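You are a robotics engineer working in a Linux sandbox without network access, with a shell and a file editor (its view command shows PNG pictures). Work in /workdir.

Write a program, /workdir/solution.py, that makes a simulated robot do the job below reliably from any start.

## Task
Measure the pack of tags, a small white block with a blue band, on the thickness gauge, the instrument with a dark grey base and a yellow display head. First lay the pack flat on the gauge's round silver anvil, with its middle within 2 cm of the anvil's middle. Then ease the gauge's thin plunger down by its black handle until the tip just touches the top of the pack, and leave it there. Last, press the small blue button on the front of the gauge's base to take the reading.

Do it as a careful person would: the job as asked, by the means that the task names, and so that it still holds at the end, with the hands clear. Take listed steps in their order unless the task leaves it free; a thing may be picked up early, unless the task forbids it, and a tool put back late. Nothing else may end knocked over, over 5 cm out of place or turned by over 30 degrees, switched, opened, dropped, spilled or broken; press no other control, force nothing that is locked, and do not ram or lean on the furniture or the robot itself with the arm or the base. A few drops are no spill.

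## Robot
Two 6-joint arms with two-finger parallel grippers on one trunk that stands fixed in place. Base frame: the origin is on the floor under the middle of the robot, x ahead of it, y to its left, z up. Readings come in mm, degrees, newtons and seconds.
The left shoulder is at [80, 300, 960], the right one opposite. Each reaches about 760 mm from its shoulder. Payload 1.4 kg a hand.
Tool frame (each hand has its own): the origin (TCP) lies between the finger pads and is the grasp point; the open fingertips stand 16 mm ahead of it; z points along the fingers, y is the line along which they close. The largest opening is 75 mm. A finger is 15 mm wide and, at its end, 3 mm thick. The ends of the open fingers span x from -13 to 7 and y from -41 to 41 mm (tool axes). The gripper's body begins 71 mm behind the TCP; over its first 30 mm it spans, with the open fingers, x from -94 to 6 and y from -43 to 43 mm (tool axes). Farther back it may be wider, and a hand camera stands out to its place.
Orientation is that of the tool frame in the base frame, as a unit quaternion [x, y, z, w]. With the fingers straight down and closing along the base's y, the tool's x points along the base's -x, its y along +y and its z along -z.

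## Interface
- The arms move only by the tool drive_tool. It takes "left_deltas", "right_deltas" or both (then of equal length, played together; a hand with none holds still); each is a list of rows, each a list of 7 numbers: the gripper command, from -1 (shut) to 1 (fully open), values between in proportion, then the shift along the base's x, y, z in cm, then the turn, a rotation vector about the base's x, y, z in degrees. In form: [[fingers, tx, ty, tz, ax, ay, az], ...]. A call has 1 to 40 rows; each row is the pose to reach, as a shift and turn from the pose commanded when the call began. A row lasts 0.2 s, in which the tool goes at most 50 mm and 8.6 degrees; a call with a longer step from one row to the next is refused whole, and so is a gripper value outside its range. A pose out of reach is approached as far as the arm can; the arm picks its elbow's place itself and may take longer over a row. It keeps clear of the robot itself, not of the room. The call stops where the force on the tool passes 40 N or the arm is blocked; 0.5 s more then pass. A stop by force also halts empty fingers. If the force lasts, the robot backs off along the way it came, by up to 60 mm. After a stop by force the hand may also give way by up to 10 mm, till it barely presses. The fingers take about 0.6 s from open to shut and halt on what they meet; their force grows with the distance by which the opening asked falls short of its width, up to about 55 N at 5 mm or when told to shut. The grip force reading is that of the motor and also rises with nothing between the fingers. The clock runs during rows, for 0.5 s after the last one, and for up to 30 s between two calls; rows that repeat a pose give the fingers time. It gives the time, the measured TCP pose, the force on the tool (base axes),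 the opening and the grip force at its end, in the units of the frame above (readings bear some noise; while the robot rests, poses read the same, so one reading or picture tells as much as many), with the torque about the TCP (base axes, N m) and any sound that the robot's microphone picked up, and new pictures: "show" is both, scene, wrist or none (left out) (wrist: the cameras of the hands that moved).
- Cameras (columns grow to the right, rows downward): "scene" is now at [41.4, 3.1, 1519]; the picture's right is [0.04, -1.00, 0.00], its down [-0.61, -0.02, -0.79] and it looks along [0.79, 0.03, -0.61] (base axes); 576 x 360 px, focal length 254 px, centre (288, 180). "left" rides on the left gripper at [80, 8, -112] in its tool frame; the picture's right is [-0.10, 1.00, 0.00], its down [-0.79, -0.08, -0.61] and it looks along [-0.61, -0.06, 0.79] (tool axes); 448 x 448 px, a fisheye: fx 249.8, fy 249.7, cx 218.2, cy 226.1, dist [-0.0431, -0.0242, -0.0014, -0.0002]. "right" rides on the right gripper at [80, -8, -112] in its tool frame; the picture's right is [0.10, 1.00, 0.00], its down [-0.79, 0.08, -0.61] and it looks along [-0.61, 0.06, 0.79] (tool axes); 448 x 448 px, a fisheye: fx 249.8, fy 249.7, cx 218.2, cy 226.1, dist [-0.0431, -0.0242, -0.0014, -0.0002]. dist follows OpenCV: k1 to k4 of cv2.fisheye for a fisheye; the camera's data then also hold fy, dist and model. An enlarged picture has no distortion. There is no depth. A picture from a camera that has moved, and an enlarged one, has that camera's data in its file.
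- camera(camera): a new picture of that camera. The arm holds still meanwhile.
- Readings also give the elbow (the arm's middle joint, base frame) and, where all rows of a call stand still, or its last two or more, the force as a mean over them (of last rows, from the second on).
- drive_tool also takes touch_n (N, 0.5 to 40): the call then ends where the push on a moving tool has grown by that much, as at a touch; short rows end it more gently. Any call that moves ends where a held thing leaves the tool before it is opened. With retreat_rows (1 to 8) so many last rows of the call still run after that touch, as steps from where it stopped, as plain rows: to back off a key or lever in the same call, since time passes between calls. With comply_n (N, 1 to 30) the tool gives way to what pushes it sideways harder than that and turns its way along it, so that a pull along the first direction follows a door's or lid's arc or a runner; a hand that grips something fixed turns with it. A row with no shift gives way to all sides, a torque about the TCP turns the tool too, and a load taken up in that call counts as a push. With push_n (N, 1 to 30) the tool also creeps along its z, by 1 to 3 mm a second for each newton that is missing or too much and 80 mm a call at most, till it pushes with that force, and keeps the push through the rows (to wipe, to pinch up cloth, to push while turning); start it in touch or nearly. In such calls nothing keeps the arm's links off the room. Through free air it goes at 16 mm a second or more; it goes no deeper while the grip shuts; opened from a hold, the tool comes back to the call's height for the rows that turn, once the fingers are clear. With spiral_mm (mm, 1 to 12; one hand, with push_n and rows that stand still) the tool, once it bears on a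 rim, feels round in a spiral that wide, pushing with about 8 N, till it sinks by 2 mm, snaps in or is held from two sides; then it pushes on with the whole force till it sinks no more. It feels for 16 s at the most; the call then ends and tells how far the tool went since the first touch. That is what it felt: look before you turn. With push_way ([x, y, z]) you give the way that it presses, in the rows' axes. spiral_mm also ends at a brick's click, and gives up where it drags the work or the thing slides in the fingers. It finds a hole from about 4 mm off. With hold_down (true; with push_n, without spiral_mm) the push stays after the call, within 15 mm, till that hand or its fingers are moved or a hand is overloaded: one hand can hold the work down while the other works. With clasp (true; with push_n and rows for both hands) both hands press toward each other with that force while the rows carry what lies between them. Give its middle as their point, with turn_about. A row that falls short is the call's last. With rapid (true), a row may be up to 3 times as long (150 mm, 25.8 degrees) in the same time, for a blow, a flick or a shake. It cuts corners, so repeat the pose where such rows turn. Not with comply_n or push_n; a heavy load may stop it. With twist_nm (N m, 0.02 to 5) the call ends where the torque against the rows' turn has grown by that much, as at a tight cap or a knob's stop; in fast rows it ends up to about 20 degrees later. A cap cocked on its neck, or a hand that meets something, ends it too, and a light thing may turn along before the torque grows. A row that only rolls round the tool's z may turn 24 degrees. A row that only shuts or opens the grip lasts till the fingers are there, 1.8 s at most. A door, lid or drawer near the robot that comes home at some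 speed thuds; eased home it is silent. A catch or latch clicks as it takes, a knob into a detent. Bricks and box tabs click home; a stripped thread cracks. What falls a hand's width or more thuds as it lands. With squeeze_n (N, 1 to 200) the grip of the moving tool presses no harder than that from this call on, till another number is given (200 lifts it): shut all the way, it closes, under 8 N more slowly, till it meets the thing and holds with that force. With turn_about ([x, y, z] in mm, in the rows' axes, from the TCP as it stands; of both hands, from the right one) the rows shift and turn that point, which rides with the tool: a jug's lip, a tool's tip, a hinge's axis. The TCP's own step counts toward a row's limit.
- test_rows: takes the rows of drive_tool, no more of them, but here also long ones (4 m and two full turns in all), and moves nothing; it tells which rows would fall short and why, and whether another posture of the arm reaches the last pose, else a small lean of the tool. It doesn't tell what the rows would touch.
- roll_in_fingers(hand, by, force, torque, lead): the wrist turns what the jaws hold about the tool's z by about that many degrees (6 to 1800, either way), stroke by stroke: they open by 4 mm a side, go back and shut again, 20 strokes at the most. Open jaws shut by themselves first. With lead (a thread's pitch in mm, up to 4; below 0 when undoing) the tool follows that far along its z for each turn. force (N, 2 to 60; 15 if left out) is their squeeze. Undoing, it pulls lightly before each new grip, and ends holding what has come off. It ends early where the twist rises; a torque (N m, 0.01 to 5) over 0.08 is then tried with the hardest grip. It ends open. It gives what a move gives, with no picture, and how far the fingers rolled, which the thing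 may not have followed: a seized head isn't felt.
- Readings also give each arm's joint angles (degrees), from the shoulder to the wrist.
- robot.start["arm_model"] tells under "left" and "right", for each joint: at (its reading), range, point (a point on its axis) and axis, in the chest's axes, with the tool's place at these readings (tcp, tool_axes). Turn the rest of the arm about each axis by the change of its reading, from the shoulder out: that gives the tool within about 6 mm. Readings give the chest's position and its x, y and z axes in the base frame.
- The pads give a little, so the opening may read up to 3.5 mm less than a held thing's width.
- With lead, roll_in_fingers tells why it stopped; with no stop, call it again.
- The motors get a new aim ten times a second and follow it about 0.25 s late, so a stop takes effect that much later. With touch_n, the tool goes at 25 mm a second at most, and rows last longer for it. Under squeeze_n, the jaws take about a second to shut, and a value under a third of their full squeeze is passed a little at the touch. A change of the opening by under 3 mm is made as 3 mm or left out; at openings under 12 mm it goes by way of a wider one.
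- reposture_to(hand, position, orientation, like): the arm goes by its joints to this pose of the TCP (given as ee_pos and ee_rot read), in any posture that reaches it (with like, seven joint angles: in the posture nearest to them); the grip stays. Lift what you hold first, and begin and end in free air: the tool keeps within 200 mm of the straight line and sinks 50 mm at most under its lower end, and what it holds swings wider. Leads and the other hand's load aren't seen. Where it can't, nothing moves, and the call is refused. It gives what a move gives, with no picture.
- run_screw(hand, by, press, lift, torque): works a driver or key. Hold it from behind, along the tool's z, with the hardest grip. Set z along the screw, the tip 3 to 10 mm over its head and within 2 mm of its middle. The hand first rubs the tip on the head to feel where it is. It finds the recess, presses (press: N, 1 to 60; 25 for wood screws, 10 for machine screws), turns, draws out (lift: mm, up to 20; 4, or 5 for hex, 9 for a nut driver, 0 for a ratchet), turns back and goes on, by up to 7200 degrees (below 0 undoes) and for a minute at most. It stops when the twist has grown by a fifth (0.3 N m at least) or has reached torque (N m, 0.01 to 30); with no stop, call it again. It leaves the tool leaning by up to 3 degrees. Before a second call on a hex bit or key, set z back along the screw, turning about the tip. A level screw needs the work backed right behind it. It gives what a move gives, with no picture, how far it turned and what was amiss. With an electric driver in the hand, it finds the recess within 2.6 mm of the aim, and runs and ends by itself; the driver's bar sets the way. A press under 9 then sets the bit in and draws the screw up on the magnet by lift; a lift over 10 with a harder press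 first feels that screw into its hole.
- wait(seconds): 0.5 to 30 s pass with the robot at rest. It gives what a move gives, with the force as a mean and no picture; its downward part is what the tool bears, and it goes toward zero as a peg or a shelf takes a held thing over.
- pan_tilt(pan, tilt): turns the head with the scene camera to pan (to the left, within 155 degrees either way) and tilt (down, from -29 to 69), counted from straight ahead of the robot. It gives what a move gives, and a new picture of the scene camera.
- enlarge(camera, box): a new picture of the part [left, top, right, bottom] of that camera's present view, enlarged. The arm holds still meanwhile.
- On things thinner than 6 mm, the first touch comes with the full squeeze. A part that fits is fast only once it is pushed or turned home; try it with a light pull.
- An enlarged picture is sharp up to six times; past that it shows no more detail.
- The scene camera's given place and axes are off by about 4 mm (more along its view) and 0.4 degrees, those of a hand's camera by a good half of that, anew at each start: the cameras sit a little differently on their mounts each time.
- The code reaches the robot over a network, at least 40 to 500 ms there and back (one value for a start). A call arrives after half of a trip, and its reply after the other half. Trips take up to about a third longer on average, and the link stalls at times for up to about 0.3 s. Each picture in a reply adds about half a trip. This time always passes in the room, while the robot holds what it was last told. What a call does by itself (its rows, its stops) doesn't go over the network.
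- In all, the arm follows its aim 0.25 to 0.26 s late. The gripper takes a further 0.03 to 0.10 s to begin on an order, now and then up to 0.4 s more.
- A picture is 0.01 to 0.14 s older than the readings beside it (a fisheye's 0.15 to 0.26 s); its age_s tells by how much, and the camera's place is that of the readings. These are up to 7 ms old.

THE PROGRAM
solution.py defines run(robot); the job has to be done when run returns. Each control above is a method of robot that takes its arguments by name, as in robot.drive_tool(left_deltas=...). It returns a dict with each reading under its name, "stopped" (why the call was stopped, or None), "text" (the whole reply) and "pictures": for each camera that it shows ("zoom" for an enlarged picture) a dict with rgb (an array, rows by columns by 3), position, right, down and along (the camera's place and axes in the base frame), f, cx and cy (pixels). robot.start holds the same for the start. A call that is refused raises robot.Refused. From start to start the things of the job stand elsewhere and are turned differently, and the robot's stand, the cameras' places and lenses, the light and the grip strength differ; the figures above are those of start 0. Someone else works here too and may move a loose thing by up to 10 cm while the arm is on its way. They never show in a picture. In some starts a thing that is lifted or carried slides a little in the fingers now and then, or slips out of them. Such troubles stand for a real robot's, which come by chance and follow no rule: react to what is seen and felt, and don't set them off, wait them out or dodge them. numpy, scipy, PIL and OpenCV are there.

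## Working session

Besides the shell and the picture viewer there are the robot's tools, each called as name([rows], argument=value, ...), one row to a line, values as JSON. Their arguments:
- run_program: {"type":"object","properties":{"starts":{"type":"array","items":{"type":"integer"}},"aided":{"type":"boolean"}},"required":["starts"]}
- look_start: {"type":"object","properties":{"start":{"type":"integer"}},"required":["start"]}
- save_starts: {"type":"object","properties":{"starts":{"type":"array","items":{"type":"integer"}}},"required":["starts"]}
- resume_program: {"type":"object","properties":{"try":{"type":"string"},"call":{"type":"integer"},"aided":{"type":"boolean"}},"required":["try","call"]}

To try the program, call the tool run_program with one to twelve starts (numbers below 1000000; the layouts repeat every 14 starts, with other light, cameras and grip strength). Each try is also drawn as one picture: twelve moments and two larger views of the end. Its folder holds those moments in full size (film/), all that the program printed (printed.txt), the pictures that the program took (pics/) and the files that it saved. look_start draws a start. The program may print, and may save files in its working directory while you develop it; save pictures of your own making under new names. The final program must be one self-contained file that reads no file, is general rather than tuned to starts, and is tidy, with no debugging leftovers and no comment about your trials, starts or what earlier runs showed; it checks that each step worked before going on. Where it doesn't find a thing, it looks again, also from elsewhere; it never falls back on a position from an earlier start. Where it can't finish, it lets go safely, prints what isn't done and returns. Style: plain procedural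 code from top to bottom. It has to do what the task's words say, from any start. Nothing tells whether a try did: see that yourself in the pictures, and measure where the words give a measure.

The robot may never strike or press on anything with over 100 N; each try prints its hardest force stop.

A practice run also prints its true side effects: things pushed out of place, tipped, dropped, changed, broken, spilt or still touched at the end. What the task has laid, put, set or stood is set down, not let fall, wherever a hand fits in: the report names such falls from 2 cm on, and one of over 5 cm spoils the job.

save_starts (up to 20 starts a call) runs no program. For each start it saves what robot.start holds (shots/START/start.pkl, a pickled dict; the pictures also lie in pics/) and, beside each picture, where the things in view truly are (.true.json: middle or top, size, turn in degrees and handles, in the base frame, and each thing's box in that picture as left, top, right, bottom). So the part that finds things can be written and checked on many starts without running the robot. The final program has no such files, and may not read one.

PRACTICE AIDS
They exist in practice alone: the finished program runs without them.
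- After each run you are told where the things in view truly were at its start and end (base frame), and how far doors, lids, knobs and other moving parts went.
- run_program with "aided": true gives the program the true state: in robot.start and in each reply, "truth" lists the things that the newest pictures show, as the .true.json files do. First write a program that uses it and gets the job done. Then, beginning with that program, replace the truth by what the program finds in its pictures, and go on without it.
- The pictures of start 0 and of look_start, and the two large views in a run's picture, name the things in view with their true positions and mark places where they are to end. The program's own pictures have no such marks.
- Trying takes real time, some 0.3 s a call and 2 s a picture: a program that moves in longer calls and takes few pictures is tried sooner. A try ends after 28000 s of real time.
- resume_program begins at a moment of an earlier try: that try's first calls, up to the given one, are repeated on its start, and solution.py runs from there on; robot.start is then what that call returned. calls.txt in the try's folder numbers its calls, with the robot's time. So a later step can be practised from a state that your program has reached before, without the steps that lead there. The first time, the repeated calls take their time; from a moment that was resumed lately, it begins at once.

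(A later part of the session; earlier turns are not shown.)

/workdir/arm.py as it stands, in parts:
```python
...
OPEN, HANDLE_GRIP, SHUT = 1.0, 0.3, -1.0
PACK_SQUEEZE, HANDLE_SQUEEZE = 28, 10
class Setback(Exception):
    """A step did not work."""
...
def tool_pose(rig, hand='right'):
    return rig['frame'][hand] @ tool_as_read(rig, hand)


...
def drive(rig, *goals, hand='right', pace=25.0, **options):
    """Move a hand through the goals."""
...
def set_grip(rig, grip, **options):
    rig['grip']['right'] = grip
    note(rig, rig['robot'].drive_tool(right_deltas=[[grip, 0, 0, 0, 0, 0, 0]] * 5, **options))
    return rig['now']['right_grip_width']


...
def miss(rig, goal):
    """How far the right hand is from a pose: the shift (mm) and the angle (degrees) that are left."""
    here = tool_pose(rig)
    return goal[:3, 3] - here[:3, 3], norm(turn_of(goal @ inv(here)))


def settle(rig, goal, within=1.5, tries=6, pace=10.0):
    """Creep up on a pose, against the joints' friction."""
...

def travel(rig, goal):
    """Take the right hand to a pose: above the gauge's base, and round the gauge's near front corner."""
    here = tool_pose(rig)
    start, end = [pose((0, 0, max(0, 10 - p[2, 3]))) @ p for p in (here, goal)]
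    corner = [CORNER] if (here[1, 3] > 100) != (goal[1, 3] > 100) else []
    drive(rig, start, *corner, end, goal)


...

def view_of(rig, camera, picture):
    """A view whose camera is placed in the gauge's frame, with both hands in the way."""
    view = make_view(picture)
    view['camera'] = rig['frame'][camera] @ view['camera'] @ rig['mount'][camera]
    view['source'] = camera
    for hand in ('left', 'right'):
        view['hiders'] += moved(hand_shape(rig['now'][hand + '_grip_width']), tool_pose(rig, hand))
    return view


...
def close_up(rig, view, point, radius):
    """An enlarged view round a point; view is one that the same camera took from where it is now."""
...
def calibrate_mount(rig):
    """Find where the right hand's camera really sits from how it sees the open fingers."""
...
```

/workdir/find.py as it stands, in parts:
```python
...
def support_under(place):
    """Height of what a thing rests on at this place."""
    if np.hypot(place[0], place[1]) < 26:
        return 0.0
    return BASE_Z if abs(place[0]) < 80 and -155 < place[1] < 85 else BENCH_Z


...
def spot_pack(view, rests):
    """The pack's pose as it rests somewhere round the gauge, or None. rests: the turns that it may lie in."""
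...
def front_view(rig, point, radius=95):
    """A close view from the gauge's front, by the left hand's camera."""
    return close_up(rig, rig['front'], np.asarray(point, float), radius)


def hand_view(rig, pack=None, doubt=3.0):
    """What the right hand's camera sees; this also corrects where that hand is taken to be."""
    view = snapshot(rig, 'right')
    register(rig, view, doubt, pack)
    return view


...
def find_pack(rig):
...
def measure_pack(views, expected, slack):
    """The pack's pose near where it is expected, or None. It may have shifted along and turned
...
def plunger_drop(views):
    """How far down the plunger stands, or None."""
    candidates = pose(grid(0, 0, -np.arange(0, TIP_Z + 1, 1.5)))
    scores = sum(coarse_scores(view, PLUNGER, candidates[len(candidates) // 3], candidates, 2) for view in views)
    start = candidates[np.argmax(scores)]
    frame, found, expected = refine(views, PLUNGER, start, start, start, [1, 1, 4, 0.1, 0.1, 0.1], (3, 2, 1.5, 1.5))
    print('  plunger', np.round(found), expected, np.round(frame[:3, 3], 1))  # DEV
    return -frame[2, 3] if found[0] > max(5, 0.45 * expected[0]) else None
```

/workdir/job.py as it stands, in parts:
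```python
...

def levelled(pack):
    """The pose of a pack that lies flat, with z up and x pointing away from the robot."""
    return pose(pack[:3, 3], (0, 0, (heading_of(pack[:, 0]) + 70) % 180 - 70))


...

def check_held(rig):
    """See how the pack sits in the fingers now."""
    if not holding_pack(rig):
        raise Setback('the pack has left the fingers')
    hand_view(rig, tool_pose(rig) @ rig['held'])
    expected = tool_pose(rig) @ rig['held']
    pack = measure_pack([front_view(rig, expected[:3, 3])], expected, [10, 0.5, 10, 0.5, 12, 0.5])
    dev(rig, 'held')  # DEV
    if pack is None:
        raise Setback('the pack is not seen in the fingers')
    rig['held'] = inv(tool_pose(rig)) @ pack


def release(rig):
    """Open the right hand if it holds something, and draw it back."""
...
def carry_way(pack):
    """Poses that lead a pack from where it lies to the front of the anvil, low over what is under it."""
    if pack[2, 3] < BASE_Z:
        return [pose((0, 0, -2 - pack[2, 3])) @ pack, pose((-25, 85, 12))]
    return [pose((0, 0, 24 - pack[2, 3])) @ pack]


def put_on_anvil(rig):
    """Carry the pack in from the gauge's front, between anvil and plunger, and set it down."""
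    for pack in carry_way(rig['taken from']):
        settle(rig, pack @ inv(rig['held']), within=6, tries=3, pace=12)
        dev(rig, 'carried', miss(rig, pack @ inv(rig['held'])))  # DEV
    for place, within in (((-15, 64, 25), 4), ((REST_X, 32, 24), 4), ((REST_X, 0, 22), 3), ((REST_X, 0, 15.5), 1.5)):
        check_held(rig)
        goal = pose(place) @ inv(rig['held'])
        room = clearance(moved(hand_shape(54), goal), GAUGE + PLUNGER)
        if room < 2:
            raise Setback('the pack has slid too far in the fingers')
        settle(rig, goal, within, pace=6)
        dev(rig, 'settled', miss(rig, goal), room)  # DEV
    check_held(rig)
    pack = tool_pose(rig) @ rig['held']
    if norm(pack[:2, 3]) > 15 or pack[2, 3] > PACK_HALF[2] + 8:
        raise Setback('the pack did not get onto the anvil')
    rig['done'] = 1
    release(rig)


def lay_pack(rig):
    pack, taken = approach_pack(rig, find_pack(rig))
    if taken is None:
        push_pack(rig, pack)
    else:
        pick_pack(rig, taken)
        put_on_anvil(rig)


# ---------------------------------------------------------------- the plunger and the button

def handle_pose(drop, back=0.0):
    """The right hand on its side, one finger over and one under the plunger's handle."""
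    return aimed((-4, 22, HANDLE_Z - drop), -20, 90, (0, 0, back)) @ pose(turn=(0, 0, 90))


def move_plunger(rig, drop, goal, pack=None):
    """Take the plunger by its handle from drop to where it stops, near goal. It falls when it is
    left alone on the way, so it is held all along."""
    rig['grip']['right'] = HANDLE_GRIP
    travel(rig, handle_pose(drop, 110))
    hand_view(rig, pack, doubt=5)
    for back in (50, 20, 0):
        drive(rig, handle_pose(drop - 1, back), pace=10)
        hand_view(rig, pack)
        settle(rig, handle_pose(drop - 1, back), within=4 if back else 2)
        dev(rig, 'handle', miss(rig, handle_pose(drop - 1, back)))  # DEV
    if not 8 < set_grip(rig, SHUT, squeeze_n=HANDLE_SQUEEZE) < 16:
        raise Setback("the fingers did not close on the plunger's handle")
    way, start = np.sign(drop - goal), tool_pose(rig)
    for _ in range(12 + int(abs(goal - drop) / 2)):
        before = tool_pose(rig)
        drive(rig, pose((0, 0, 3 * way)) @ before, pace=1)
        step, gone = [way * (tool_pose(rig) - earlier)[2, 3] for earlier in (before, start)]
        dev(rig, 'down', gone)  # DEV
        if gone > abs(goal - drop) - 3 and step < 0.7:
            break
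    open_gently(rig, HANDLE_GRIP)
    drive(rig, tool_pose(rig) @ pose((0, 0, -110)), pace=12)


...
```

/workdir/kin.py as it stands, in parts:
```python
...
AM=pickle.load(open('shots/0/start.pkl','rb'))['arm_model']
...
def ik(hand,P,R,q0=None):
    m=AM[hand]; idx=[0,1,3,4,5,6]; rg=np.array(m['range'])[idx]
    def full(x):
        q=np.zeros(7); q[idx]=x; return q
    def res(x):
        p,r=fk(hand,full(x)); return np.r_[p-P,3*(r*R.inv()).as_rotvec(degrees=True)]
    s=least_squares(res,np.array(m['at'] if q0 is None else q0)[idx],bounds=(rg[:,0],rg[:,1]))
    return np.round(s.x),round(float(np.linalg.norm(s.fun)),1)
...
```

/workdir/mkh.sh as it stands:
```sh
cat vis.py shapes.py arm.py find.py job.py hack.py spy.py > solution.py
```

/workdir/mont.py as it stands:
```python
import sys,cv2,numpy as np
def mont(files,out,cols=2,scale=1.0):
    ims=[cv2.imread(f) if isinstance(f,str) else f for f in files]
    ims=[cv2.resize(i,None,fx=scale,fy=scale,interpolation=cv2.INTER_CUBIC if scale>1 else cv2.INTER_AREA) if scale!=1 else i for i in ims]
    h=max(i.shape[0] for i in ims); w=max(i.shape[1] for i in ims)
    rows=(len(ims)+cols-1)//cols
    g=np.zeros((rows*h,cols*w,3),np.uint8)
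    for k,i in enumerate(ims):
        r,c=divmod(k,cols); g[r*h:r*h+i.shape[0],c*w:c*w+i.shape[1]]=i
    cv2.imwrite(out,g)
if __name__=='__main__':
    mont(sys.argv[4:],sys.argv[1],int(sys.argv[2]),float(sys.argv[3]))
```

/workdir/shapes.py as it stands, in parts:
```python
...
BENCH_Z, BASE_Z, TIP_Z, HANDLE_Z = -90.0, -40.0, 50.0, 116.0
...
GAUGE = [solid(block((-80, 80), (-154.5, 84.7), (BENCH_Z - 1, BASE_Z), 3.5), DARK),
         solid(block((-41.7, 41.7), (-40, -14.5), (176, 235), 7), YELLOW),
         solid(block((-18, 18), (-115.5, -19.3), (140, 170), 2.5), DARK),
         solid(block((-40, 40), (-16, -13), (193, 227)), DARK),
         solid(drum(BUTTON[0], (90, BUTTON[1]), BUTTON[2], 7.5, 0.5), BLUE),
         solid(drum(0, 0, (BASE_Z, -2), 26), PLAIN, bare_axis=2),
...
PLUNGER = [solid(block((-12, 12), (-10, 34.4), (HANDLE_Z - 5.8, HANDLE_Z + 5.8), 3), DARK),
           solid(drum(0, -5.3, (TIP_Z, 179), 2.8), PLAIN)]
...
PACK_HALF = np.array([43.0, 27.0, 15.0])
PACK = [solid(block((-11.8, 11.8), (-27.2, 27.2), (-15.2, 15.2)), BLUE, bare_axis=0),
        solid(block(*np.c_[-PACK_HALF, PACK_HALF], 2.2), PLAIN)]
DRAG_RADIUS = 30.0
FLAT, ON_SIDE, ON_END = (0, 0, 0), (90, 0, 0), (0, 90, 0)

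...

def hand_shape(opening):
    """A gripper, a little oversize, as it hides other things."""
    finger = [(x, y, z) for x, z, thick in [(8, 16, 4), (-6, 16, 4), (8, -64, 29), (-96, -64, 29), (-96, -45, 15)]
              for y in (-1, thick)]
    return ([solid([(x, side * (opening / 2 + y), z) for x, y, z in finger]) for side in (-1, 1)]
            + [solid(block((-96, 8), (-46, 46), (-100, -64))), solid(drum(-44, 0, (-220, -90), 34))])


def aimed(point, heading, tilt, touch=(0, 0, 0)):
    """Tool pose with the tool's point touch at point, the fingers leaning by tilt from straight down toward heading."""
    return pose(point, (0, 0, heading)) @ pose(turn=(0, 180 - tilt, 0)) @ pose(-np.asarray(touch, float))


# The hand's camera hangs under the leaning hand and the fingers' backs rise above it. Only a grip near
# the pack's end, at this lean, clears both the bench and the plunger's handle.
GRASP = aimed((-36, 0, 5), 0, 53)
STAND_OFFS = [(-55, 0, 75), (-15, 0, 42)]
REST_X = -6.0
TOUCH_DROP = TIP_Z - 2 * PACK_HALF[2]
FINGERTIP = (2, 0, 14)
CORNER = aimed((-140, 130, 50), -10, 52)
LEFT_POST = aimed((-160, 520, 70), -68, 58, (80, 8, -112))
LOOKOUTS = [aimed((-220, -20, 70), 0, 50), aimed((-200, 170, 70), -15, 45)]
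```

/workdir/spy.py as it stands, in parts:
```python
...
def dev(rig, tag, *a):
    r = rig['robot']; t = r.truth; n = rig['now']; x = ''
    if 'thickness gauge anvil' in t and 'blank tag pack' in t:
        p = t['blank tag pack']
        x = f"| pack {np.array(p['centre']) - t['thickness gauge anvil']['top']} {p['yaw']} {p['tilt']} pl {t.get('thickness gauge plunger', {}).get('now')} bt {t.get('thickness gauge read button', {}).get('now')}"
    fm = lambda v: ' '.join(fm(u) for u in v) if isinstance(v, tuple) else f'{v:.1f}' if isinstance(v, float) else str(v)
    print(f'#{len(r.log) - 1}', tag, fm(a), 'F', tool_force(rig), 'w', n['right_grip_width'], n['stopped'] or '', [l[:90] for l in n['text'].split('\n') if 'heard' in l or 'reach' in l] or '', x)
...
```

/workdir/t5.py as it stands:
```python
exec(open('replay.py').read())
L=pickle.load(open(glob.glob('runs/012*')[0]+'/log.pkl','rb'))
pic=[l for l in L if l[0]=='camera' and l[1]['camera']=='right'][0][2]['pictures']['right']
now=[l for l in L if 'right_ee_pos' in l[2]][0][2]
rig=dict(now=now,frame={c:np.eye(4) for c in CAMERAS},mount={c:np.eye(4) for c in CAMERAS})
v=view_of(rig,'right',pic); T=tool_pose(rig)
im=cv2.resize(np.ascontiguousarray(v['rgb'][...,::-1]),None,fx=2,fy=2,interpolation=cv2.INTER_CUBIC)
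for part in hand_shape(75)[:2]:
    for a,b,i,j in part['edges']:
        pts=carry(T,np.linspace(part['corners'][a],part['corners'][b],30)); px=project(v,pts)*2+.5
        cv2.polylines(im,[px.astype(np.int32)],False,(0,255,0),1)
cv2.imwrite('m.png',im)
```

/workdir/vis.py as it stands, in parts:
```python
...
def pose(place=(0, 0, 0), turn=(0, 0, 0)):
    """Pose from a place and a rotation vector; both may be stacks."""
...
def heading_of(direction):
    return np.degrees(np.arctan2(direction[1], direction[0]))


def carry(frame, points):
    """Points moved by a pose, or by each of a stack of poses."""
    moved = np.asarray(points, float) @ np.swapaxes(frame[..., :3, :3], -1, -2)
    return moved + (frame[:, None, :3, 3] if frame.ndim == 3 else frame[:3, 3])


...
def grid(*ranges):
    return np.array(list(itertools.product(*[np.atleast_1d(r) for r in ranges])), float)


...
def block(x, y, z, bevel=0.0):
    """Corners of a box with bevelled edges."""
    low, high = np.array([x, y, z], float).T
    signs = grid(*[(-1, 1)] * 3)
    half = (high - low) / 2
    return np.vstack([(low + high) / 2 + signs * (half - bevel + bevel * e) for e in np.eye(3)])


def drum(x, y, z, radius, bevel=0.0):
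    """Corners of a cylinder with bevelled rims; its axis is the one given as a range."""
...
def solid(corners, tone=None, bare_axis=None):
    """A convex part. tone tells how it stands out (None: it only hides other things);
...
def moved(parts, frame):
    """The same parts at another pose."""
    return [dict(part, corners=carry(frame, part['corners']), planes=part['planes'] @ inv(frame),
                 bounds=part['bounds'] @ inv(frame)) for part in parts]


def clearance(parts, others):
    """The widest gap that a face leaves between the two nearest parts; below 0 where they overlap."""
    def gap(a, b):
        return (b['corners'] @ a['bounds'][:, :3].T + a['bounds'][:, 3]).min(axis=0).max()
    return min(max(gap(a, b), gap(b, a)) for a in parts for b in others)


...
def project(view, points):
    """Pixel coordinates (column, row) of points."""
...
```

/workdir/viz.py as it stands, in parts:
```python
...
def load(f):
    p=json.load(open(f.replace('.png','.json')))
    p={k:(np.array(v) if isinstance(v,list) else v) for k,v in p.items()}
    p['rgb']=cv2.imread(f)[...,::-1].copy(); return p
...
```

```bash
cd /workdir; cat >> t5.py <<'E'
class R:
    def camera(s,camera): return dict(pictures=dict(right=pic))
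rig['robot']=R(); print(calibrate_mount(rig)); v=view_of(rig,'right',pic)
g=cv2.resize(v['rgb'].mean(2),None,fx=2,fy=2,interpolation=cv2.INTER_CUBIC)
for z in range(14,-66,-6):
    row=[]
    for side in (-1,1):
        ys=np.arange(33,70,.1); px=project(v,carry(T,np.c_[0*ys+7,side*ys,0*ys+z]))*2+.5
        d=map_coordinates(g,[px[:,1],px[:,0]],order=1)<95
        row+= [round(ys[d].max()-37.5,1) if d.any() else None]
    print(z,row)
E
python3 t5.py; python3 - <<'E'
import pickle
L=pickle.load(open('/workdir/runs/014_start7/log.pkl','rb'))
r=L[145][2]; print([k for k in r if k not in('text','pictures','truth')]); print(r['text'][-600:]); print(r['stopped'])
for i,(n,k,r) in enumerate(L):
    if r.get('stopped'): print(i,r['right_ee_pos'],r['right_wrist_force'],r['right_grip_width'])
E
```

```text
True
14 [np.float64(2.0), np.float64(1.9)]
8 [np.float64(3.3), np.float64(3.4)]
2 [np.float64(4.4), np.float64(4.4)]
-4 [np.float64(5.4), np.float64(5.6)]
-10 [np.float64(6.4), np.float64(6.5)]
-16 [np.float64(8.1), np.float64(8.5)]
-22 [np.float64(10.8), np.float64(10.8)]
-28 [np.float64(13.2), np.float64(13.5)]
-34 [np.float64(15.5), np.float64(15.9)]
-40 [np.float64(18.0), np.float64(18.2)]
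-46 [np.float64(20.3), np.float64(20.8)]
-52 [np.float64(22.0), np.float64(23.2)]
-58 [np.float64(22.3), np.float64(24.3)]
-64 [np.float64(22.2), np.float64(4.0)]
['stopped', 'time', 'left_ee_pos', 'left_ee_rot', 'left_wrist_force', 'left_wrist_torque', 'left_grip_width', 'left_grasp_force', 'left_joint angles', 'left_elbow', 'right_ee_pos', 'right_ee_rot', 'right_wrist_force', 'right_wrist_torque', 'right_grip_width', 'right_grasp_force', 'right_joint angles', 'right_elbow', 'right hand out of reach, approached as far as the arm can', "right joints allow a turn about the tool's z of", 'chest position', 'chest axes', 'head pan, tilt']
_rot: [0.174, 0.895, -0.099, 0.398]
right_wrist_force: [-2.5, -1.6, 1.3]
right_wrist_torque: [0.09, -0.07, 0.0]
right_grip_width: 0.0
right_grasp_force: 0.2
right_joint angles: [35.3, 72.6, 0.0, 17.6, 60.8, 130.6, 46.4]
right_elbow: [282.0, -143.0, 1038.9]
right hand out of reach, approached as far as the arm can: row 2 (row 2: the arm can't take that pose from this posture; short by 5.0 mm and 0.0 degrees)
right joints allow a turn about the tool's z of: [70.0, 0.0]
chest position: [-0.0, 0.0, 959.9]
chest axes: [[1.0, 0.0, 0.0], [0.0, 1.0, 0.0], [0.0, 0.0, 1.0]]
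head pan, tilt: [-12.0, 44.9]
None
229 [594.1, -147.4, 1043.5] [-2.1, -0.2, 0.0] 48.3
324 [594.2, -149.8, 1031.0] [-1.5, -0.7, 0.3] 48.9
```

```bash
cd /workdir; cat > t6.py <<'E'
exec(open('replay.py').read())
from kin import ik,AM
from scipy.optimize import least_squares
print({k:np.round(v,1).tolist() for k,v in AM['right'].items() if k in('point','tcp','range')})
rng=np.random.default_rng(0); D=[]
while len(D)<120:
    P=aimed((rng.uniform(600,760),rng.uniform(-160,100),rng.uniform(870,960)),rng.uniform(-30,30),rng.uniform(40,60))
    q,e=ik('right',P[:3,3],Rotation.from_matrix(P[:3,:3]))
    if 1<e<30: D.append((P,e,q))
def res(x): return [norm(carry(P,(x[0],0,x[1]))-[80,-300,x[3]])-x[2]-e*x[4] for P,e,q in D]
s=least_squares(res,[-44,-200,550,960,1]); print(s.x,np.std(s.fun),abs(s.fun).max())
s=least_squares(lambda x:res([-44,x[0],x[1],960,x[2]]),[-200,550,1]); print(s.x,np.std(s.fun),abs(s.fun).max())
E
python3 t6.py
```

```text
{'range': [[-148.0, 173.0], [-88.0, 118.0], [0.0, 0.0], [2.0, 175.0], [-88.0, 88.0], [2.0, 178.0], [-118.0, 118.0]], 'point': [[60.0, -300.0, -40.9], [80.0, -300.1, 0.0], [80.0, -300.1, 0.0], [198.8, -300.6, 235.8], [440.9, -301.8, 165.1], [480.4, -302.0, 91.1], [440.9, -301.5, 55.8]], 'tcp': [396.9, -300.5, -75.2]}
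[ -76.9 -230.1  548.4  967.7    1.6] 2.2185181635179827 6.72438767418541
[-213.5  535.7    1.6] 4.404045799271071 9.821587175104945
```

```bash
cd /workdir; cp job.py job_push.py; python3 - <<'E'
s=open('shapes.py').read()
a=s.index("def hand_shape"); b=s.index("def aimed")
s=s[:a]+'''def hand_shape(opening):
    """A gripper without its camera, a little oversize."""
    tip = [(8, 16, 3), (-6, 16, 3), (8, -13, 8), (-49, -13, 8)]
    root = tip[2:] + [(8, -50, 24), (8, -64, 26), (-96, -64, 26), (-96, -45, 15)]
    return ([solid([(x, side * (opening / 2 + y), z) for x, z, thick in piece for y in (-0.5, thick)])
             for piece in (tip, root) for side in (-1, 1)]
            + [solid(block((-96, 8), (-46, 46), (-100, -64))), solid(drum(-44, 0, (-220, -90), 34))])


OPEN_HAND = hand_shape(75) + [solid(block((8, 95), (-28, 20), (-150, -100)))]

# The right arm is stretched when this point of the tool's frame is ARM_LENGTH away from the shoulder.
WRIST, SHOULDER, ARM_LENGTH = (-77, 0, -230), (80, -300, 965), 546


'''+s[b:]
s=s.replace("DRAG_RADIUS = 30.0\n","")
s=s.replace("FINGERTIP = (2, 0, 14)\n","FINGERTIP = (7, 0, 16)\nCLEAR_SPOTS = {BENCH_Z: (-80, 175), BASE_Z: (-45, 64), 0: (REST_X, 0)}\n")
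open('shapes.py','w').write(s)

s=open('arm.py').read()
a=s.index("def travel"); b=s.index("def view_of")
s=s[:a]+'''def stood_off(hand, offset):
    """A hand's pose shifted by (ahead, to the left, up), as its fingers are headed."""
    return pose(carry(pose(turn=(0, 0, heading_of(hand[:, 2]))), offset)) @ hand


def travel(rig, goal):
    """Take the right hand to a pose: above the gauge's base, and round the gauge's near front corner."""
    here = tool_pose(rig)
    start, end = [[stood_off(p, (15 - p[2, 3]) * np.array([-0.6, 0, 1]))] if p[2, 3] < 0 else [] for p in (here, goal)]
    corner = [CORNER] if (here[1, 3] > 100) != (goal[1, 3] > 100) else []
    for waypoint in (*start, *corner, *end, goal):
        drive(rig, waypoint)


def back_away(rig):
    """Draw the right hand back, level at first and then upward."""
    drive(rig, *[stood_off(tool_pose(rig), offset) for offset in ((-40, 0, 5), (-90, 0, 30))], pace=12)


'''+s[b:]
open('arm.py','w').write(s)

s=open('job.py').read()
a=s.index("def levelled"); b=s.index("def check_held")
s=s[:a]+'''def upright(pack):
    """The pack as a box with z up and x pointing away from the robot: its pose and its half sizes."""
    up = np.argmax(abs(pack[2, :3]))
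    ahead = 0 if up else 1 + np.argmax(abs(pack[0, 1:3]))
    heading = (heading_of(pack[:, ahead]) + 70) % 180 - 70
    return pose(pack[:3, 3], (0, 0, heading)), PACK_HALF[[ahead, 3 - up - ahead, up]]


def lies_flat(pack):
    return abs(pack[2, 2]) > 0.9


def holding_pack(rig):
    return abs(rig['now']['right_grip_width'] - 2 * PACK_HALF[1]) < 5


def roomiest(rig, pack, hands, need):
    """Of poses for the open hand round the pack, the first with ample room or else the one with most.
    Room counts to the gauge, the pack and the end of the arm's reach; None where it is under need (mm)."""
    best = None
    for hand in hands:
        stretch = norm(carry(inv(rig['frame']['right']) @ hand, WRIST) - SHOULDER)
        room = min(8, ARM_LENGTH - stretch, clearance(moved(OPEN_HAND, hand), moved(PACK[1:], pack)))
        for offset in [(0, 0, 0), *STAND_OFFS]:
            if room > need:
                room = min(room, clearance(moved(OPEN_HAND, stood_off(hand, offset)), GAUGE + PLUNGER))
        if room > need and -35 < heading_of(hand[:, 2]) < 65:
            best, need = hand, room + 0.3
    if best is not None: dev0('room', round(need - 0.3, 1), 'at', np.round((inv(upright(pack)[0]) @ best)[:3, 3]), round(heading_of((inv(upright(pack)[0]) @ best)[:, 2])), round(np.degrees(np.arccos(-best[2, 2]))))  # DEV
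    return best


def plan_grip(rig, pack):
    """The hand's pose for gripping the pack, and whether that grip can lay it on the anvil.
    Where there is no room for such a grip, the fingertips take the pack by its top."""
    box, (length, _, height) = upright(pack)
    if lies_flat(pack):
        hand = roomiest(rig, pack, [box @ pose(GRASP[:3, 3] + [0, aside, 0], (0, 0, skew)) @ pose(-GRASP[:3, 3]) @ GRASP
                                    for skew, aside in grid((0, -5, 5, -10, 10), (0, 3))], 4)
        if hand is not None:
            return hand, True
    choices = grid((0, -8, 8, -16, 16, -24, 24), (45, 55), np.arange(15 - length, 12, 13), (0, 2, 4, 6))
    hand = roomiest(rig, pack, [box @ aimed((along, aside, height - 12), skew, tilt, FINGERTIP)
                                for skew, tilt, along, aside in choices], 0)
    if hand is None:
        raise Setback('the pack lies where the hand cannot get at it')
    return hand, False


def look_from_near(rig, pack):
    """The pack as the right hand's camera sees it now, even if it has been moved."""
    view = hand_view(rig)
    spotted = spot_pack(view, [FLAT] if lies_flat(pack) else [ON_SIDE, ON_END])
    guess = pack if spotted is None else spotted
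    slack = [6, 4, 2, 0.7, 0.7, 5] if lies_flat(pack) else [2] * 6
    pack = measure_pack([close_up(rig, view, guess[:3, 3], 75)], guess, slack)
    if pack is None:
        raise Setback('the pack is not where it was seen')
    return pack


def approach_pack(rig, pack):
    """Bring the open hand over the pack, looking again on the way, and return the pack's pose."""
    rig['grip']['right'] = OPEN
    stage = 0
    for _ in range(8):
        goal = stood_off(plan_grip(rig, pack)[0], STAND_OFFS[stage])
        if stage == 0:
            travel(rig, goal)
        else:
            settle(rig, goal, within=4, tries=3, pace=15)
        before, pack = pack, look_from_near(rig, pack)
        stage = stage + 1 if norm(pack[:3, 3] - before[:3, 3]) < 20 else 0
        if stage == len(STAND_OFFS):
            return pack
    raise Setback('the pack does not stay in one place')


def grip_pack(rig, pack, hand):
    """Lower the hand round the pack and shut it. Returns the pack's box, now in line with the fingers."""
    box, half = upright(pack)
    settle(rig, stood_off(hand, (-4, 0, 18)), within=2, tries=4)
    dev(rig, 'over', miss(rig, stood_off(hand, (-4, 0, 18))))  # DEV
    settle(rig, hand, within=2, pace=6)
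    width = set_grip(rig, SHUT, squeeze_n=PACK_SQUEEZE)
    dev(rig, 'shut', miss(rig, hand))  # DEV
    if abs(width - 2 * half[1]) > 5:
        raise Setback('the fingers did not close on the pack')
    hand = tool_pose(rig)
    beside = carry(inv(box), hand[:3, 3])
    return pose(hand[:3, 3], (0, 0, heading_of(hand[:, 2]))) @ pose(beside * [-1, 0, -1])


def tug_pack(rig, box):
    """Draw the gripped pack away from the gauge and toward the robot, straighten it and let it go."""
    held = inv(tool_pose(rig)) @ box
    x, y, z = box[:3, 3]
    clear_x, clear_y = CLEAR_SPOTS[support_under(box[:3, 3])]
    outward = np.clip(clear_y - y, 0, 30)
    drive(rig, pose((0, outward, 6)) @ box @ inv(held), pace=6, show='wrist')
    dev(rig, 'tug')  # DEV
    settle(rig, pose((clear_x, clear_y, z + 3)) @ inv(held), within=6, tries=2, pace=8)
    dev(rig, 'tug')  # DEV
    hand_view(rig)
    settle(rig, pose((clear_x, clear_y, z)) @ inv(held), within=3, tries=3, pace=6)
    dev(rig, 'tug')  # DEV
    release(rig)


def tip_pack(rig, pack):
    """Lay a pack that stands on an edge flat, by a push of the shut fingers near its top."""
    way = pack[:3, 2] * np.sign(pack[0, 2] + pack[1, 2])
    start = aimed(pack[:3, 3] - 32 * way + [0, 0, upright(pack)[1][2] - 16], 0, 48, FINGERTIP)
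    rig['grip']['right'] = SHUT
    settle(rig, stood_off(start, (-10, 0, 45)), within=4, tries=3)
    settle(rig, start, within=3, tries=3, pace=6)
    drive(rig, pose(55 * way) @ start, pace=4, show='wrist')
    dev(rig, 'tipped')  # DEV


'''+s[b:]
a=s.index("def lay_pack"); b=s.index("# ---------------------------------------------------------------- the plunger")
s=s[:a]+'''def lay_pack(rig):
    """Lay the pack on the anvil; where it lies badly for that, only bring it to lie better."""
    pack = approach_pack(rig, find_pack(rig))
    hand, direct = plan_grip(rig, pack)
    if direct:
        put_on_anvil(rig, grip_pack(rig, pack, hand))
        return
    if not lies_flat(pack) and norm(pack[:2, 3] - CLEAR_SPOTS[support_under(pack[:3, 3])]) < 20:
        tip_pack(rig, pack)
    else:
        tug_pack(rig, grip_pack(rig, pack, hand))
    travel(rig, LOOKOUTS[0])


'''+s[b:]
s=s.replace('''def put_on_anvil(rig):
    """Carry the pack in from the gauge's front, between anvil and plunger, and set it down."""
    for pack in carry_way(rig['taken from']):
''','''def put_on_anvil(rig, home):
    """Carry the gripped pack in from the gauge's front, between anvil and plunger, and set it down.
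    rig['held'] is its pose in the tool's frame meanwhile."""
    rig['held'], rig['taken from'] = inv(tool_pose(rig)) @ home, home
    for pack in carry_way(home):
''')
s=s.replace("        return [pose((0, 0, -2 - pack[2, 3])) @ pack, pose((-25, 85, 12))]","        return [pose((0, 0, -2 - pack[2, 3])) @ pack @ pose((-25, 0, 0)), pose((-25, 85, 12))]")
s=s.replace('''    hand_view(rig, pack, doubt=5)
    for back in (50, 20, 0):
''','''    drop = plunger_drop([hand_view(rig, pack, doubt=5), front_view(rig, (0, 10, 100))])
    if drop is None:
        raise Setback('the plunger is not seen')
    for back in (50, 20, 0):
''')
open('job.py','w').write(s)
s=open('find.py').read()
s=s.replace("max(5, 0.45 * expected[0])","max(15, 0.45 * expected[0])")
open('find.py','w').write(s)
E
grep -h "plunger \[" runs/013*/dev.txt runs/014*/dev.txt | awk '{gsub(/[\[\]]/," "); print int($2), int($4)}' | sort -n | uniq -c | awk '{printf "%s/%s(%s) ",$2,$3,$1}'; cat > t4.py <<'E'
exec(open('replay.py').read())
R=[]
def dev0(*a): R.append(a)
for anvil in ((620,-175,950),(670,-175,950)):
  rig=dict(frame=dict(right=inv(pose(anvil))))
  for y in (220,150,140,135,131,128,124,120) if anvil[0]==620 else (220,180,150,131):
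    row=[]
    for x in (-65,-50,-35,-20,-5,10,25,40,60,75):
        R.clear(); t=time.time()
        try: h,d=plan_grip(rig,pose((x,y,-75))); r=R[-1]; row.append('%s%3.1f %3d %1d %3d'%('G' if d else 't',r[1],r[3][0],r[3][1],r[4]))
        except Setback: row.append('      -       ')
    print(y,*row,sep='|')
print(time.time()-t)
rig=dict(frame=dict(right=inv(pose((620,-175,950)))))
for p,yaw,rest in [((-40,180,-75),-55,FLAT),((-40,180,-75),85,FLAT),((-40,160,-75),40,FLAT),((-20,140,-63),0,ON_SIDE),((-20,104,-63),0,ON_SIDE),((-20,150,-47),0,ON_END),((-20,70,-25),0,FLAT),((-10,56,-25),0,FLAT),((-20,60,-13),0,ON_SIDE),((-20,60,3),0,ON_END),((-6,0,15),0,FLAT),((10,15,15),0,FLAT),((20,0,15),0,FLAT)]:
    P=pose(p,(0,0,yaw))@pose(turn=rest); R.clear()
    try: print(p,yaw,rest,plan_grip(rig,P)[1],*R[-1])
    except Setback as e: print(p,yaw,rest,e)
E
echo; python3 t4.py
```

```text
0/10(1) 1/20(1) 2/17(1) 2/20(1) 3/35(1) 4/31(1) 5/14(1) 5/15(1) 5/16(1) 6/16(1) 8/14(1) 8/37(1) 8/9(1) 9/14(1) 9/16(1) 9/37(1) 16/22(1) 19/37(1) 20/37(2) 21/26(1) 21/30(1) 21/37(1) 22/32(1) 22/33(1) 22/37(2) 24/37(2) 25/51(1) 25/59(1) 27/58(1) 29/30(1) 30/59(1) 31/57(1) 31/58(1) 32/32(1) 32/52(1) 32/57(1) 32/59(1) 34/37(1) 34/58(1) 36/37(1) 37/37(3) 37/51(1) 39/51(1) 39/57(1) 43/51(1) 45/58(1) 46/50(1) 46/58(1) 47/51(1) 47/59(1) 48/52(1) 49/51(2) 49/52(1) 50/51(3) 50/52(1) 51/51(4) 52/52(2) 52/58(2) 53/57(1) 53/59(1) 54/58(1) 55/57(2) 56/57(2) 56/58(1) 56/59(1) 58/58(1) 58/59(2) 60/60(1) 
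220|G8.0 -36 0   0|G8.0 -36 0   0|G8.0 -36 0   0|G8.0 -36 0   0|G8.0 -36 0   0|G8.0 -36 0   0|G8.0 -36 0   0|G7.6 -36 0   5|t6.3 -37 -3  16|t3.1 -36 -4  24
150|G8.0 -36 0   0|G8.0 -36 0   0|G8.0 -36 0   0|G8.0 -36 0   0|G8.0 -36 0  -5|G6.7 -36 3  -5|G6.6 -36 3 -10|G6.6 -36 3 -10|G6.7 -36 3  -5|G5.9 -36 0  -5
140|G8.0 -36 0   0|G8.0 -36 0   0|G7.9 -36 0  -5|t6.0 -37 4   0|t4.5 -34 5  -8|t5.3 -34 4 -16|t5.7 -37 3 -16|t6.1 -37 3 -16|t6.3 -37 3 -16|t4.5 -37 5  -8
135|G8.0 -36 0  -5|G7.0 -36 3   0|G6.0 -36 3  -5|t5.3 -36 6 -24|t2.5 -34 7  -8|t3.5 -36 8 -24|t5.3 -36 6 -24|t5.3 -36 6 -24|t5.6 -37 5 -16|t1.6 -37 7  -8
131|G7.2 -36 0  -5|G4.5 -36 3   0|t5.4 -37 3  -8|t3.7 -37 7 -16|t0.7  -8 7  -8|t1.6 -34 9 -24|t3.5 -36 8 -24|t3.3 -36 6 -24|t3.7 -37 7 -16|t0.3 -37 3 -16
128|G7.0 -36 0  -5|t5.3 -36 6 -24|t4.4 -37 5  -8|t2.3 -36 8 -24|      -       |      -       |t1.4 -36 8 -24|t2.3 -36 8 -24|t1.8 -37 9 -16|t0.2 -37 7 -16
124|G6.6 -36 0  -5|t5.3 -36 6 -24|t2.4 -37 7  -8|t0.3 -36 10 -24|      -       |      -       |      -       |t0.3 -36 10 -24|      -       |      -       
120|G6.6 -36 3 -10|t5.3 -36 6 -24|      -       |      -       |      -       |      -       |      -       |      -       |      -       |      -       
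220|G8.0 -36 0   0|G8.0 -36 0   0|G8.0 -36 0   0|G7.9 -36 0   0|G5.6 -36 0  10|t6.3 -37 -3  16|t3.1 -36 -4  24|      -       |      -       |      -       
180|G8.0 -36 0   0|G8.0 -36 0   0|G8.0 -36 0   0|G8.0 -36 0   0|G8.0 -36 0   0|G8.0 -36 0   0|G5.6 -36 0  10|t6.3 -37 -3  16|      -       |      -       
150|G8.0 -36 0   0|G8.0 -36 0   0|G8.0 -36 0   0|G8.0 -36 0   0|G8.0 -36 0  -5|G6.7 -36 3  -5|G4.9 -36 3  -5|t5.0 -37 0   0|t1.6 -37 1  16|      -       
131|G7.2 -36 0  -5|G4.5 -36 3   0|t5.4 -37 3  -8|t3.7 -37 7 -16|      -       |t1.1 -37 9 -16|      -       |      -       |      -       |      -       
0.05492663383483887
(-40, 180, -75) -55 (0, 0, 0) the pack lies where the hand cannot get at it
(-40, 180, -75) 85 (0, 0, 0) False room 2.2 at [-34.   7.  19.] -24 45
(-40, 160, -75) 40 (0, 0, 0) False room 8.0 at [-8.  0. 19.] 0 45
(-20, 140, -63) 0 (90, 0, 0) False room 8.0 at [-34.   2.  31.] 0 45
(-20, 104, -63) 0 (90, 0, 0) the pack lies where the hand cannot get at it
(-20, 150, -47) 0 (0, 90, 0) False room 8.0 at [-6.  0. 47.] 0 45
(-20, 70, -25) 0 (0, 0, 0) False room 8.0 at [-34.   0.  19.] 0 45
(-10, 56, -25) 0 (0, 0, 0) False room 8.0 at [-37.   1.  18.] -8 55
(-20, 60, -13) 0 (90, 0, 0) False room 8.0 at [-37.   0.  30.] 0 55
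(-20, 60, 3) 0 (0, 90, 0) False room 7.5 at [-9.  3. 46.] -16 55
(-6, 0, 15) 0 (0, 0, 0) True room 8.0 at [-36.   0.   5.] 0 53
(10, 15, 15) 0 (0, 0, 0) False room 1.6 at [-36.  10.  18.] -24 55
(20, 0, 15) 0 (0, 0, 0) the pack lies where the hand cannot get at it
```

```bash
cd /workdir; python3 - <<'E'
s=open('job.py').read()
s=s.replace("for skew, aside in grid((0, -5, 5, -10, 10), (0, 3))], 4)","for skew, aside in grid((0, -5, 5, -10, 10), (0, 3))], 3.5)")
s=s.replace("    box, (length, _, height) = upright(pack)\n","    box, (length, width, height) = upright(pack)\n")
s=s.replace('''    choices = grid((0, -8, 8, -16, 16, -24, 24), (45, 55), np.arange(15 - length, 12, 13), (0, 2, 4, 6))
''','''    choices = grid((0, -8, 8, -16, 16, -24, 24), (45, 38, 55), np.arange(15 - length, 12, 13), np.arange(0, 35 - width, 2))
''')
s=s.replace("for skew, tilt, along, aside in choices], 0)","for skew, tilt, along, aside in choices], -3)")
a=s.index("def grip_pack"); b=s.index("def tip_pack")
s=s[:a]+'''def grip_pack(rig, pack, hand, outward=0):
    """Lower the hand round the pack, sweep it outward by so many mm and shut it.
    Returns the pack's box, now in line with the fingers."""
    box, half = upright(pack)
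    settle(rig, stood_off(hand, (-4, 0, 18)), within=2, tries=4)
    dev(rig, 'over', miss(rig, stood_off(hand, (-4, 0, 18))))  # DEV
    settle(rig, hand, within=2, tries=4, pace=6)
    dev(rig, 'in', miss(rig, hand))  # DEV
    beside = carry(inv(box), tool_pose(rig)[:3, 3])
    settle(rig, pose((0, outward, 0)) @ hand, within=4, tries=2, pace=4)
    width = set_grip(rig, SHUT, squeeze_n=PACK_SQUEEZE)
    dev(rig, 'shut', miss(rig, hand))  # DEV
    if abs(width - 2 * half[1]) > 5:
        raise Setback('the fingers did not close on the pack')
    hand = tool_pose(rig)
    return pose([*hand[:2, 3], box[2, 3]], (0, 0, heading_of(hand[:, 2]))) @ pose((-beside[0], 0, 0))


def tug_pack(rig, pack, hand):
    """Draw the pack away from the gauge and toward the robot, straighten it and let it go."""
    clear_x, clear_y = CLEAR_SPOTS[support_under(pack[:3, 3])]
    box = grip_pack(rig, pack, hand, outward=np.clip(clear_y - pack[1, 3], 0, 25))
    held, level = inv(tool_pose(rig)) @ box, box[2, 3]
    settle(rig, pose((clear_x, clear_y, level + 4)) @ inv(held), within=6, tries=2, pace=8)
    dev(rig, 'tug')  # DEV
    hand_view(rig)
    settle(rig, pose((clear_x, clear_y, level)) @ inv(held), within=3, tries=3, pace=6)
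    dev(rig, 'tug')  # DEV
    release(rig)


'''+s[b:]
s=s.replace("        tug_pack(rig, grip_pack(rig, pack, hand))\n","        tug_pack(rig, pack, hand)\n")
open('job.py','w').write(s)
E
python3 t4.py | sed -n '3,8p;13,$p'
cat > hack.py <<'E'

HACK_AT = (-12, 130)
_lay, _n = lay_pack, [0]
def lay_pack(rig):
    _n[0] += 1
    if _n[0] > 1: return _lay(rig)
    pack = approach_pack(rig, find_pack(rig))
    held = grip_pack(rig, pack, plan_grip(rig, pack)[0]); held = inv(tool_pose(rig)) @ held
    for z in (-62, -74.5):
        settle(rig, pose((-75, HACK_AT[1], z)) @ inv(held), within=2, pace=8); hand_view(rig)
    release(rig)
    pack = upright(approach_pack(rig, find_pack(rig)))[0]
    start = aimed(carry(pack, (-55, 0, 0)), 0, 48, FINGERTIP)
    drive(rig, pose((0, 0, 30)) @ tool_pose(rig)); set_grip(rig, SHUT)
    settle(rig, pose((0, 0, 30)) @ start); settle(rig, start, within=3)
    for s in (.5, 1): drive(rig, pose((s * (HACK_AT[0] - pack[0, 3] + 5), 0, 0)) @ start, pace=4)
    travel(rig, LOOKOUTS[0])
    dev(rig, 'HACK DONE')
E
sh mkh.sh; python3 -c "exec(open('solution.py').read())"
```

```text
140|G8.0 -36 0   0|G8.0 -36 0   0|G7.9 -36 0  -5|G3.6 -36 3   0|t4.5 -34 5  -8|t5.3 -34 4 -16|t5.7 -37 3 -16|t6.1 -37 3 -16|t6.3 -37 3 -16|t4.5 -37 5  -8
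135|G8.0 -36 0  -5|G7.0 -36 3   0|G6.0 -36 3  -5|t5.3 -36 6 -24|t2.5 -34 7  -8|t3.5 -36 8 -24|t5.3 -36 6 -24|t5.3 -36 6 -24|t5.6 -37 5 -16|t1.6 -37 7  -8
131|G7.2 -36 0  -5|G4.5 -36 3   0|t5.4 -37 3  -8|t3.7 -37 7 -16|t0.7  -8 7  -8|t1.6 -34 9 -24|t3.5 -36 8 -24|t3.3 -36 6 -24|t3.7 -37 7 -16|t0.3 -37 3 -16
128|G7.0 -36 0  -5|t5.3 -36 6 -24|t4.4 -37 5  -8|t2.3 -36 8 -24|t-0.7   2 5 -16|t-0.7 -11 5 -16|t1.4 -36 8 -24|t2.3 -36 8 -24|t1.8 -37 9 -16|t0.2 -37 7 -16
124|G6.6 -36 0  -5|t5.3 -36 6 -24|t2.4 -37 7  -8|t0.3 -36 10 -24|t-2.4  -6 7  -8|t-2.4 -19 7  -8|t-0.5 -36 10 -24|t0.3 -36 10 -24|t-0.7 -37 9 -16|t-0.7 -37 9 -16
120|G6.6 -36 3 -10|t5.3 -36 6 -24|t-1.6 -37 7  -8|t-2.9 -37 7  -8|      -       |      -       |      -       |      -       |      -       |      -       
0.08942174911499023
(-40, 180, -75) -55 (0, 0, 0) False room -1.1 at [ 3. -2. 18.] 24 55
(-40, 180, -75) 85 (0, 0, 0) False room 2.2 at [-34.   7.  19.] -24 45
(-40, 160, -75) 40 (0, 0, 0) False room 8.0 at [-8.  0. 19.] 0 45
(-20, 140, -63) 0 (90, 0, 0) False room 8.0 at [-34.   2.  31.] 0 45
(-20, 104, -63) 0 (90, 0, 0) the pack lies where the hand cannot get at it
(-20, 150, -47) 0 (0, 90, 0) False room 8.0 at [-6.  0. 47.] 0 45
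(-20, 70, -25) 0 (0, 0, 0) True room 4.0 at [-36.   0.   5.] 0 53
(-10, 56, -25) 0 (0, 0, 0) True room 4.0 at [-36.   3.   5.] 0 53
(-20, 60, -13) 0 (90, 0, 0) False room 8.0 at [-37.   0.  30.] 0 55
(-20, 60, 3) 0 (0, 90, 0) False room 7.5 at [-9.  3. 46.] -16 55
(-6, 0, 15) 0 (0, 0, 0) True room 8.0 at [-36.   0.   5.] 0 53
(10, 15, 15) 0 (0, 0, 0) False room 1.6 at [-36.  10.  18.] -24 55
(20, 0, 15) 0 (0, 0, 0) the pack lies where the hand cannot get at it
```

run_program(starts=[11,7], aided=true)

```text
start 11: the program ran to its end; ended at 260 s after 185 calls; force stops 0; side effects: none; picture: runs/015_start11/film.png
truly, at the start (base frame, mm): blank tag pack middle [542.0, -67.0, 875.0], turned -180.0 degrees; thickness gauge anvil top [620.0, -225.0, 950.0], turned 90.0 degrees; thickness gauge plunger middle [620.0, -216.0, 1066.0], slid to 0.1 (shut 0.0, open 50.0); thickness gauge read button middle [580.0, -133.0, 891.0], slid to -0.0 (shut 0.0, open 3.0); tool unit top drawer middle [700.0, 89.0, 728.0], slid to 0.0 (shut 0.0, open 408.0); chip tray middle [808.0, -360.0, 864.0], turned 175.0 degrees; spray bottle middle [808.0, -430.0, 995.0], turned 180.0 degrees; wafer carrier middle [828.0, -170.0, 867.0], turned 170.0 degrees
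truly, at the end (base frame, mm): blank tag pack middle [612.0, -228.0, 965.0], turned 180.0 degrees; thickness gauge anvil top [620.0, -225.0, 950.0], turned 90.0 degrees; thickness gauge plunger middle [620.0, -216.0, 1046.0], slid to 20.0 (shut 0.0, open 50.0); thickness gauge read button middle [580.0, -133.0, 891.0], slid to -0.0 (shut 0.0, open 3.0); tool unit top drawer middle [700.0, 89.0, 728.0], slid to 0.0 (shut 0.0, open 408.0); spray bottle middle [808.0, -430.0, 995.0], turned 180.0 degrees; chip tray middle [808.0, -360.0, 864.0], turned 175.0 degrees; wafer tweezers middle [858.0, -34.0, 864.0], turned 110.0 degrees
truly, parts that move: thickness gauge plunger slides from 0 (shut) to 50 (open) mm: 0.1 at the start, 0.1 to 20 on the way, 20 at the end; thickness gauge read button slides from 0 (shut) to 3 (open) mm: -0 at the start, -0 to 3 on the way, -0 at the end; tool unit top drawer slides from 0 (shut) to 408 (open) mm: 0 at the start, 0 to 0 on the way, 0 at the end; tool unit third drawer slides from 0 (shut) to 408 (open) mm: 0 at the start, 0 to 0 on the way, 0 at the end; second spray bottle trigger turns from 0 (shut) to 20 (open) degrees: -0 at the start, -0 to -0 on the way, -0 at the end

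start 7: the program ran to its end; ended at 313 s after 169 calls; force stops 0; side effects: none; picture: runs/015_start7/film.png
truly, at the start (base frame, mm): blank tag pack middle [580.0, -4.0, 875.0], turned -180.0 degrees; thickness gauge anvil top [620.0, -175.0, 950.0], turned 90.0 degrees; thickness gauge plunger middle [620.0, -166.0, 1066.0], slid to 0.1 (shut 0.0, open 50.0); thickness gauge read button middle [580.0, -83.0, 891.0], slid to -0.0 (shut 0.0, open 3.0); tool unit top drawer middle [700.0, 139.0, 728.0], slid to 0.0 (shut 0.0, open 408.0); chip tray middle [770.0, -248.0, 864.0], turned 175.0 degrees; spray bottle middle [773.0, -319.0, 996.0], turned 180.0 degrees
truly, at the end (base frame, mm): blank tag pack middle [614.0, -176.0, 965.0], turned 179.0 degrees; thickness gauge anvil top [620.0, -175.0, 950.0], turned 90.0 degrees; thickness gauge plunger middle [620.0, -166.0, 1046.0], slid to 20.0 (shut 0.0, open 50.0); thickness gauge read button middle [580.0, -83.0, 891.0], slid to -0.0 (shut 0.0, open 3.0); tool unit top drawer middle [700.0, 139.0, 728.0], slid to 0.0 (shut 0.0, open 408.0); wafer tweezers middle [820.0, 78.0, 864.0], turned 110.0 degrees; spray bottle middle [773.0, -319.0, 996.0], turned 180.0 degrees; chip tray middle [770.0, -248.0, 864.0], turned 175.0 degrees; second spray bottle trigger middle [811.0, -320.0, 1085.0], turned to -0.0 degrees (shut 0.0, open 20.0); wafer carrier middle [790.0, -58.0, 867.0], turned 170.0 degrees
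truly, parts that move: thickness gauge plunger slides from 0 (shut) to 50 (open) mm: 0.1 at the start, -0 to 20 on the way, 20 at the end; thickness gauge read button slides from 0 (shut) to 3 (open) mm: -0 at the start, -0 to 2.4 on the way, -0 at the end; tool unit top drawer slides from 0 (shut) to 408 (open) mm: 0 at the start, 0 to 0 on the way, 0 at the end; second spray bottle trigger turns from 0 (shut) to 20 (open) degrees: -0 at the start, -0 to -0 on the way, -0 at the end; tool unit third drawer slides from 0 (shut) to 408 (open) mm: 0 at the start, 0 to 0 on the way, 0 at the end
```

```bash
cd /workdir; cat > sh.sh <<'E'
grep -E "^#|room|Setb" runs/$1/dev.txt | grep -v " down \| handle \| button \| held " | sed -E 's/ F \[[^]]*\]//; s/ pl 0.1 bt -0.0//; s/\[.right hand out.*\] \|/ FAR |/' | cut -c1-120 | sed -n "$2"
E
sh sh.sh 015_start11 '/HACK/,/state True/p'; sh sh.sh 015_start7 '/HACK/,/state True/p' | head -16
```

```text
#63 HACK DONE  w 0.0   | pack [ -6. 130. -75.] -179.0 0
#66 state False 0.3 w 0.0   | pack [ -6. 130. -75.] -179.0 0
   room 1.2 at [-6.  7. 20.] -8 38
   room 1.2 at [-6.  7. 20.] -8 38
   room 1.5 at [-6.  5. 20.] -8 38
#77 over [-0.3 -1.8 -0.3] 0.3 w 74.9   | pack [ -6. 130. -75.] -179.0 0
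#78 in [-0.9 -0.  -1.4] 0.4 w 74.9   | pack [ -6. 130. -75.] -179.0 0
#81 shut [  0.4 -26.1   0.8] 0.6 w 53.8   | pack [ -3. 156. -75.] 171.0 0
#83 tug  w 53.8   | pack [-78. 170. -74.] 180.0 1
#87 tug  w 53.8   | pack [-77. 175. -74.] -179.0 0
#88 opened  w 72.5   | pack [-78. 175. -75.] -178.0 0
#95 state False 0.3 w 72.5   | pack [-78. 175. -75.] -178.0 0
   room 8.0 at [-36.   0.   5.] 0 53
   room 8.0 at [-36.   0.   5.] 0 53
   room 8.0 at [-36.   0.   5.] 0 53
#109 over [-1.1 -0.4 -1.3] 0.2 w 72.5   | pack [-78. 175. -75.] -178.0 0
#110 in [ 0.2 -0.2 -1.7] 0.2 w 72.5   | pack [-78. 175. -75.] -178.0 0
#111 shut [ 0.2 -0.2  0.7] 0.4 w 53.8   | pack [-78. 176. -75.] -179.0 0
#113 carried [ 0.7 -0.4  2.9] 0.7 w 53.8   | pack [-101.  175.   -7.] -179.0 4
#115 carried [ 0.7 -0.7  1.2] 0.5 w 53.8   | pack [-24.  88.  10.] -180.0 3
#119 settled [-1.4 -0.2 -2.2] 0.4 19.1 w 53.8   | pack [-14.  65.  28.] -180.0 0
#122 settled [ 0.5 -2.4 -0.4] 0.3 10.4 w 53.8   | pack [-7. 35. 26.] -180.0 1
#125 settled [-0.1  0.4  0. ] 0.8 9.9 w 53.8   | pack [-6. -1. 23.] 180.0 1
#128 settled [0.5 0.9 0.7] 0.1 8.5 w 53.8   | pack [-8. -3. 15.] 180.0 0
#131 opened  w 72.5   | pack [-8. -3. 15.] 180.0 0
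#135 state True -0.1 w 72.5   | pack [-8. -3. 15.] 180.0 0
#76 HACK DONE  w 0.0   | pack [ -8. 191. -75.] -180.0 0
#79 state False 0.4 w 0.0   | pack [ -8. 191. -75.] -180.0 0
   room 8.0 at [-36.   0.   5.] 0 53
   room 8.0 at [-36.  -0.   5.] 0 53
   room 8.0 at [-36.   0.   5.] 0 53
#92 over [-1.2 -0.6 -0.5] 0.4 w 74.5   | pack [ -8. 191. -75.] -180.0 0
#96 in [-1.   0.5  1.3] 0.1 w 74.5   | pack [ -8. 191. -75.] -180.0 0
#97 shut [-1.2  0.4  2.1] 0.2 w 54.0   | pack [ -8. 189. -75.] -179.0 0
#99 carried [-0.4 -0.4  3.2] 0.8 w 54.0   | pack [-32. 190.  -7.] -179.0 1
#101 carried [1.1 0.2 0.1] 0.7 w 54.0   | pack [-22.  87.  16.] -178.0 1
#104 settled [ 0.  -1.6  3.1] 0.4 19.3 w 54.0   | pack [-15.  67.  24.] -179.0 0
#107 settled [-1.9  0.3 -3.1] 0.6 9.7 w 54.0   | pack [-4. 32. 30.] 180.0 1
#110 settled [2.1 0.1 0.5] 0.6 8.9 w 54.0   | pack [-8. -1. 24.] 180.0 1
#114 settled [ 0.5  0.5 -0.6] 0.4 8.7 w 54.0   | pack [-7. -2. 17.] -180.0 1
#117 opened  w 75.0   | pack [-6. -1. 15.] 179.0 0
#121 state True 0.8 w 75.0   | pack [-6. -1. 15.] 179.0 0
```

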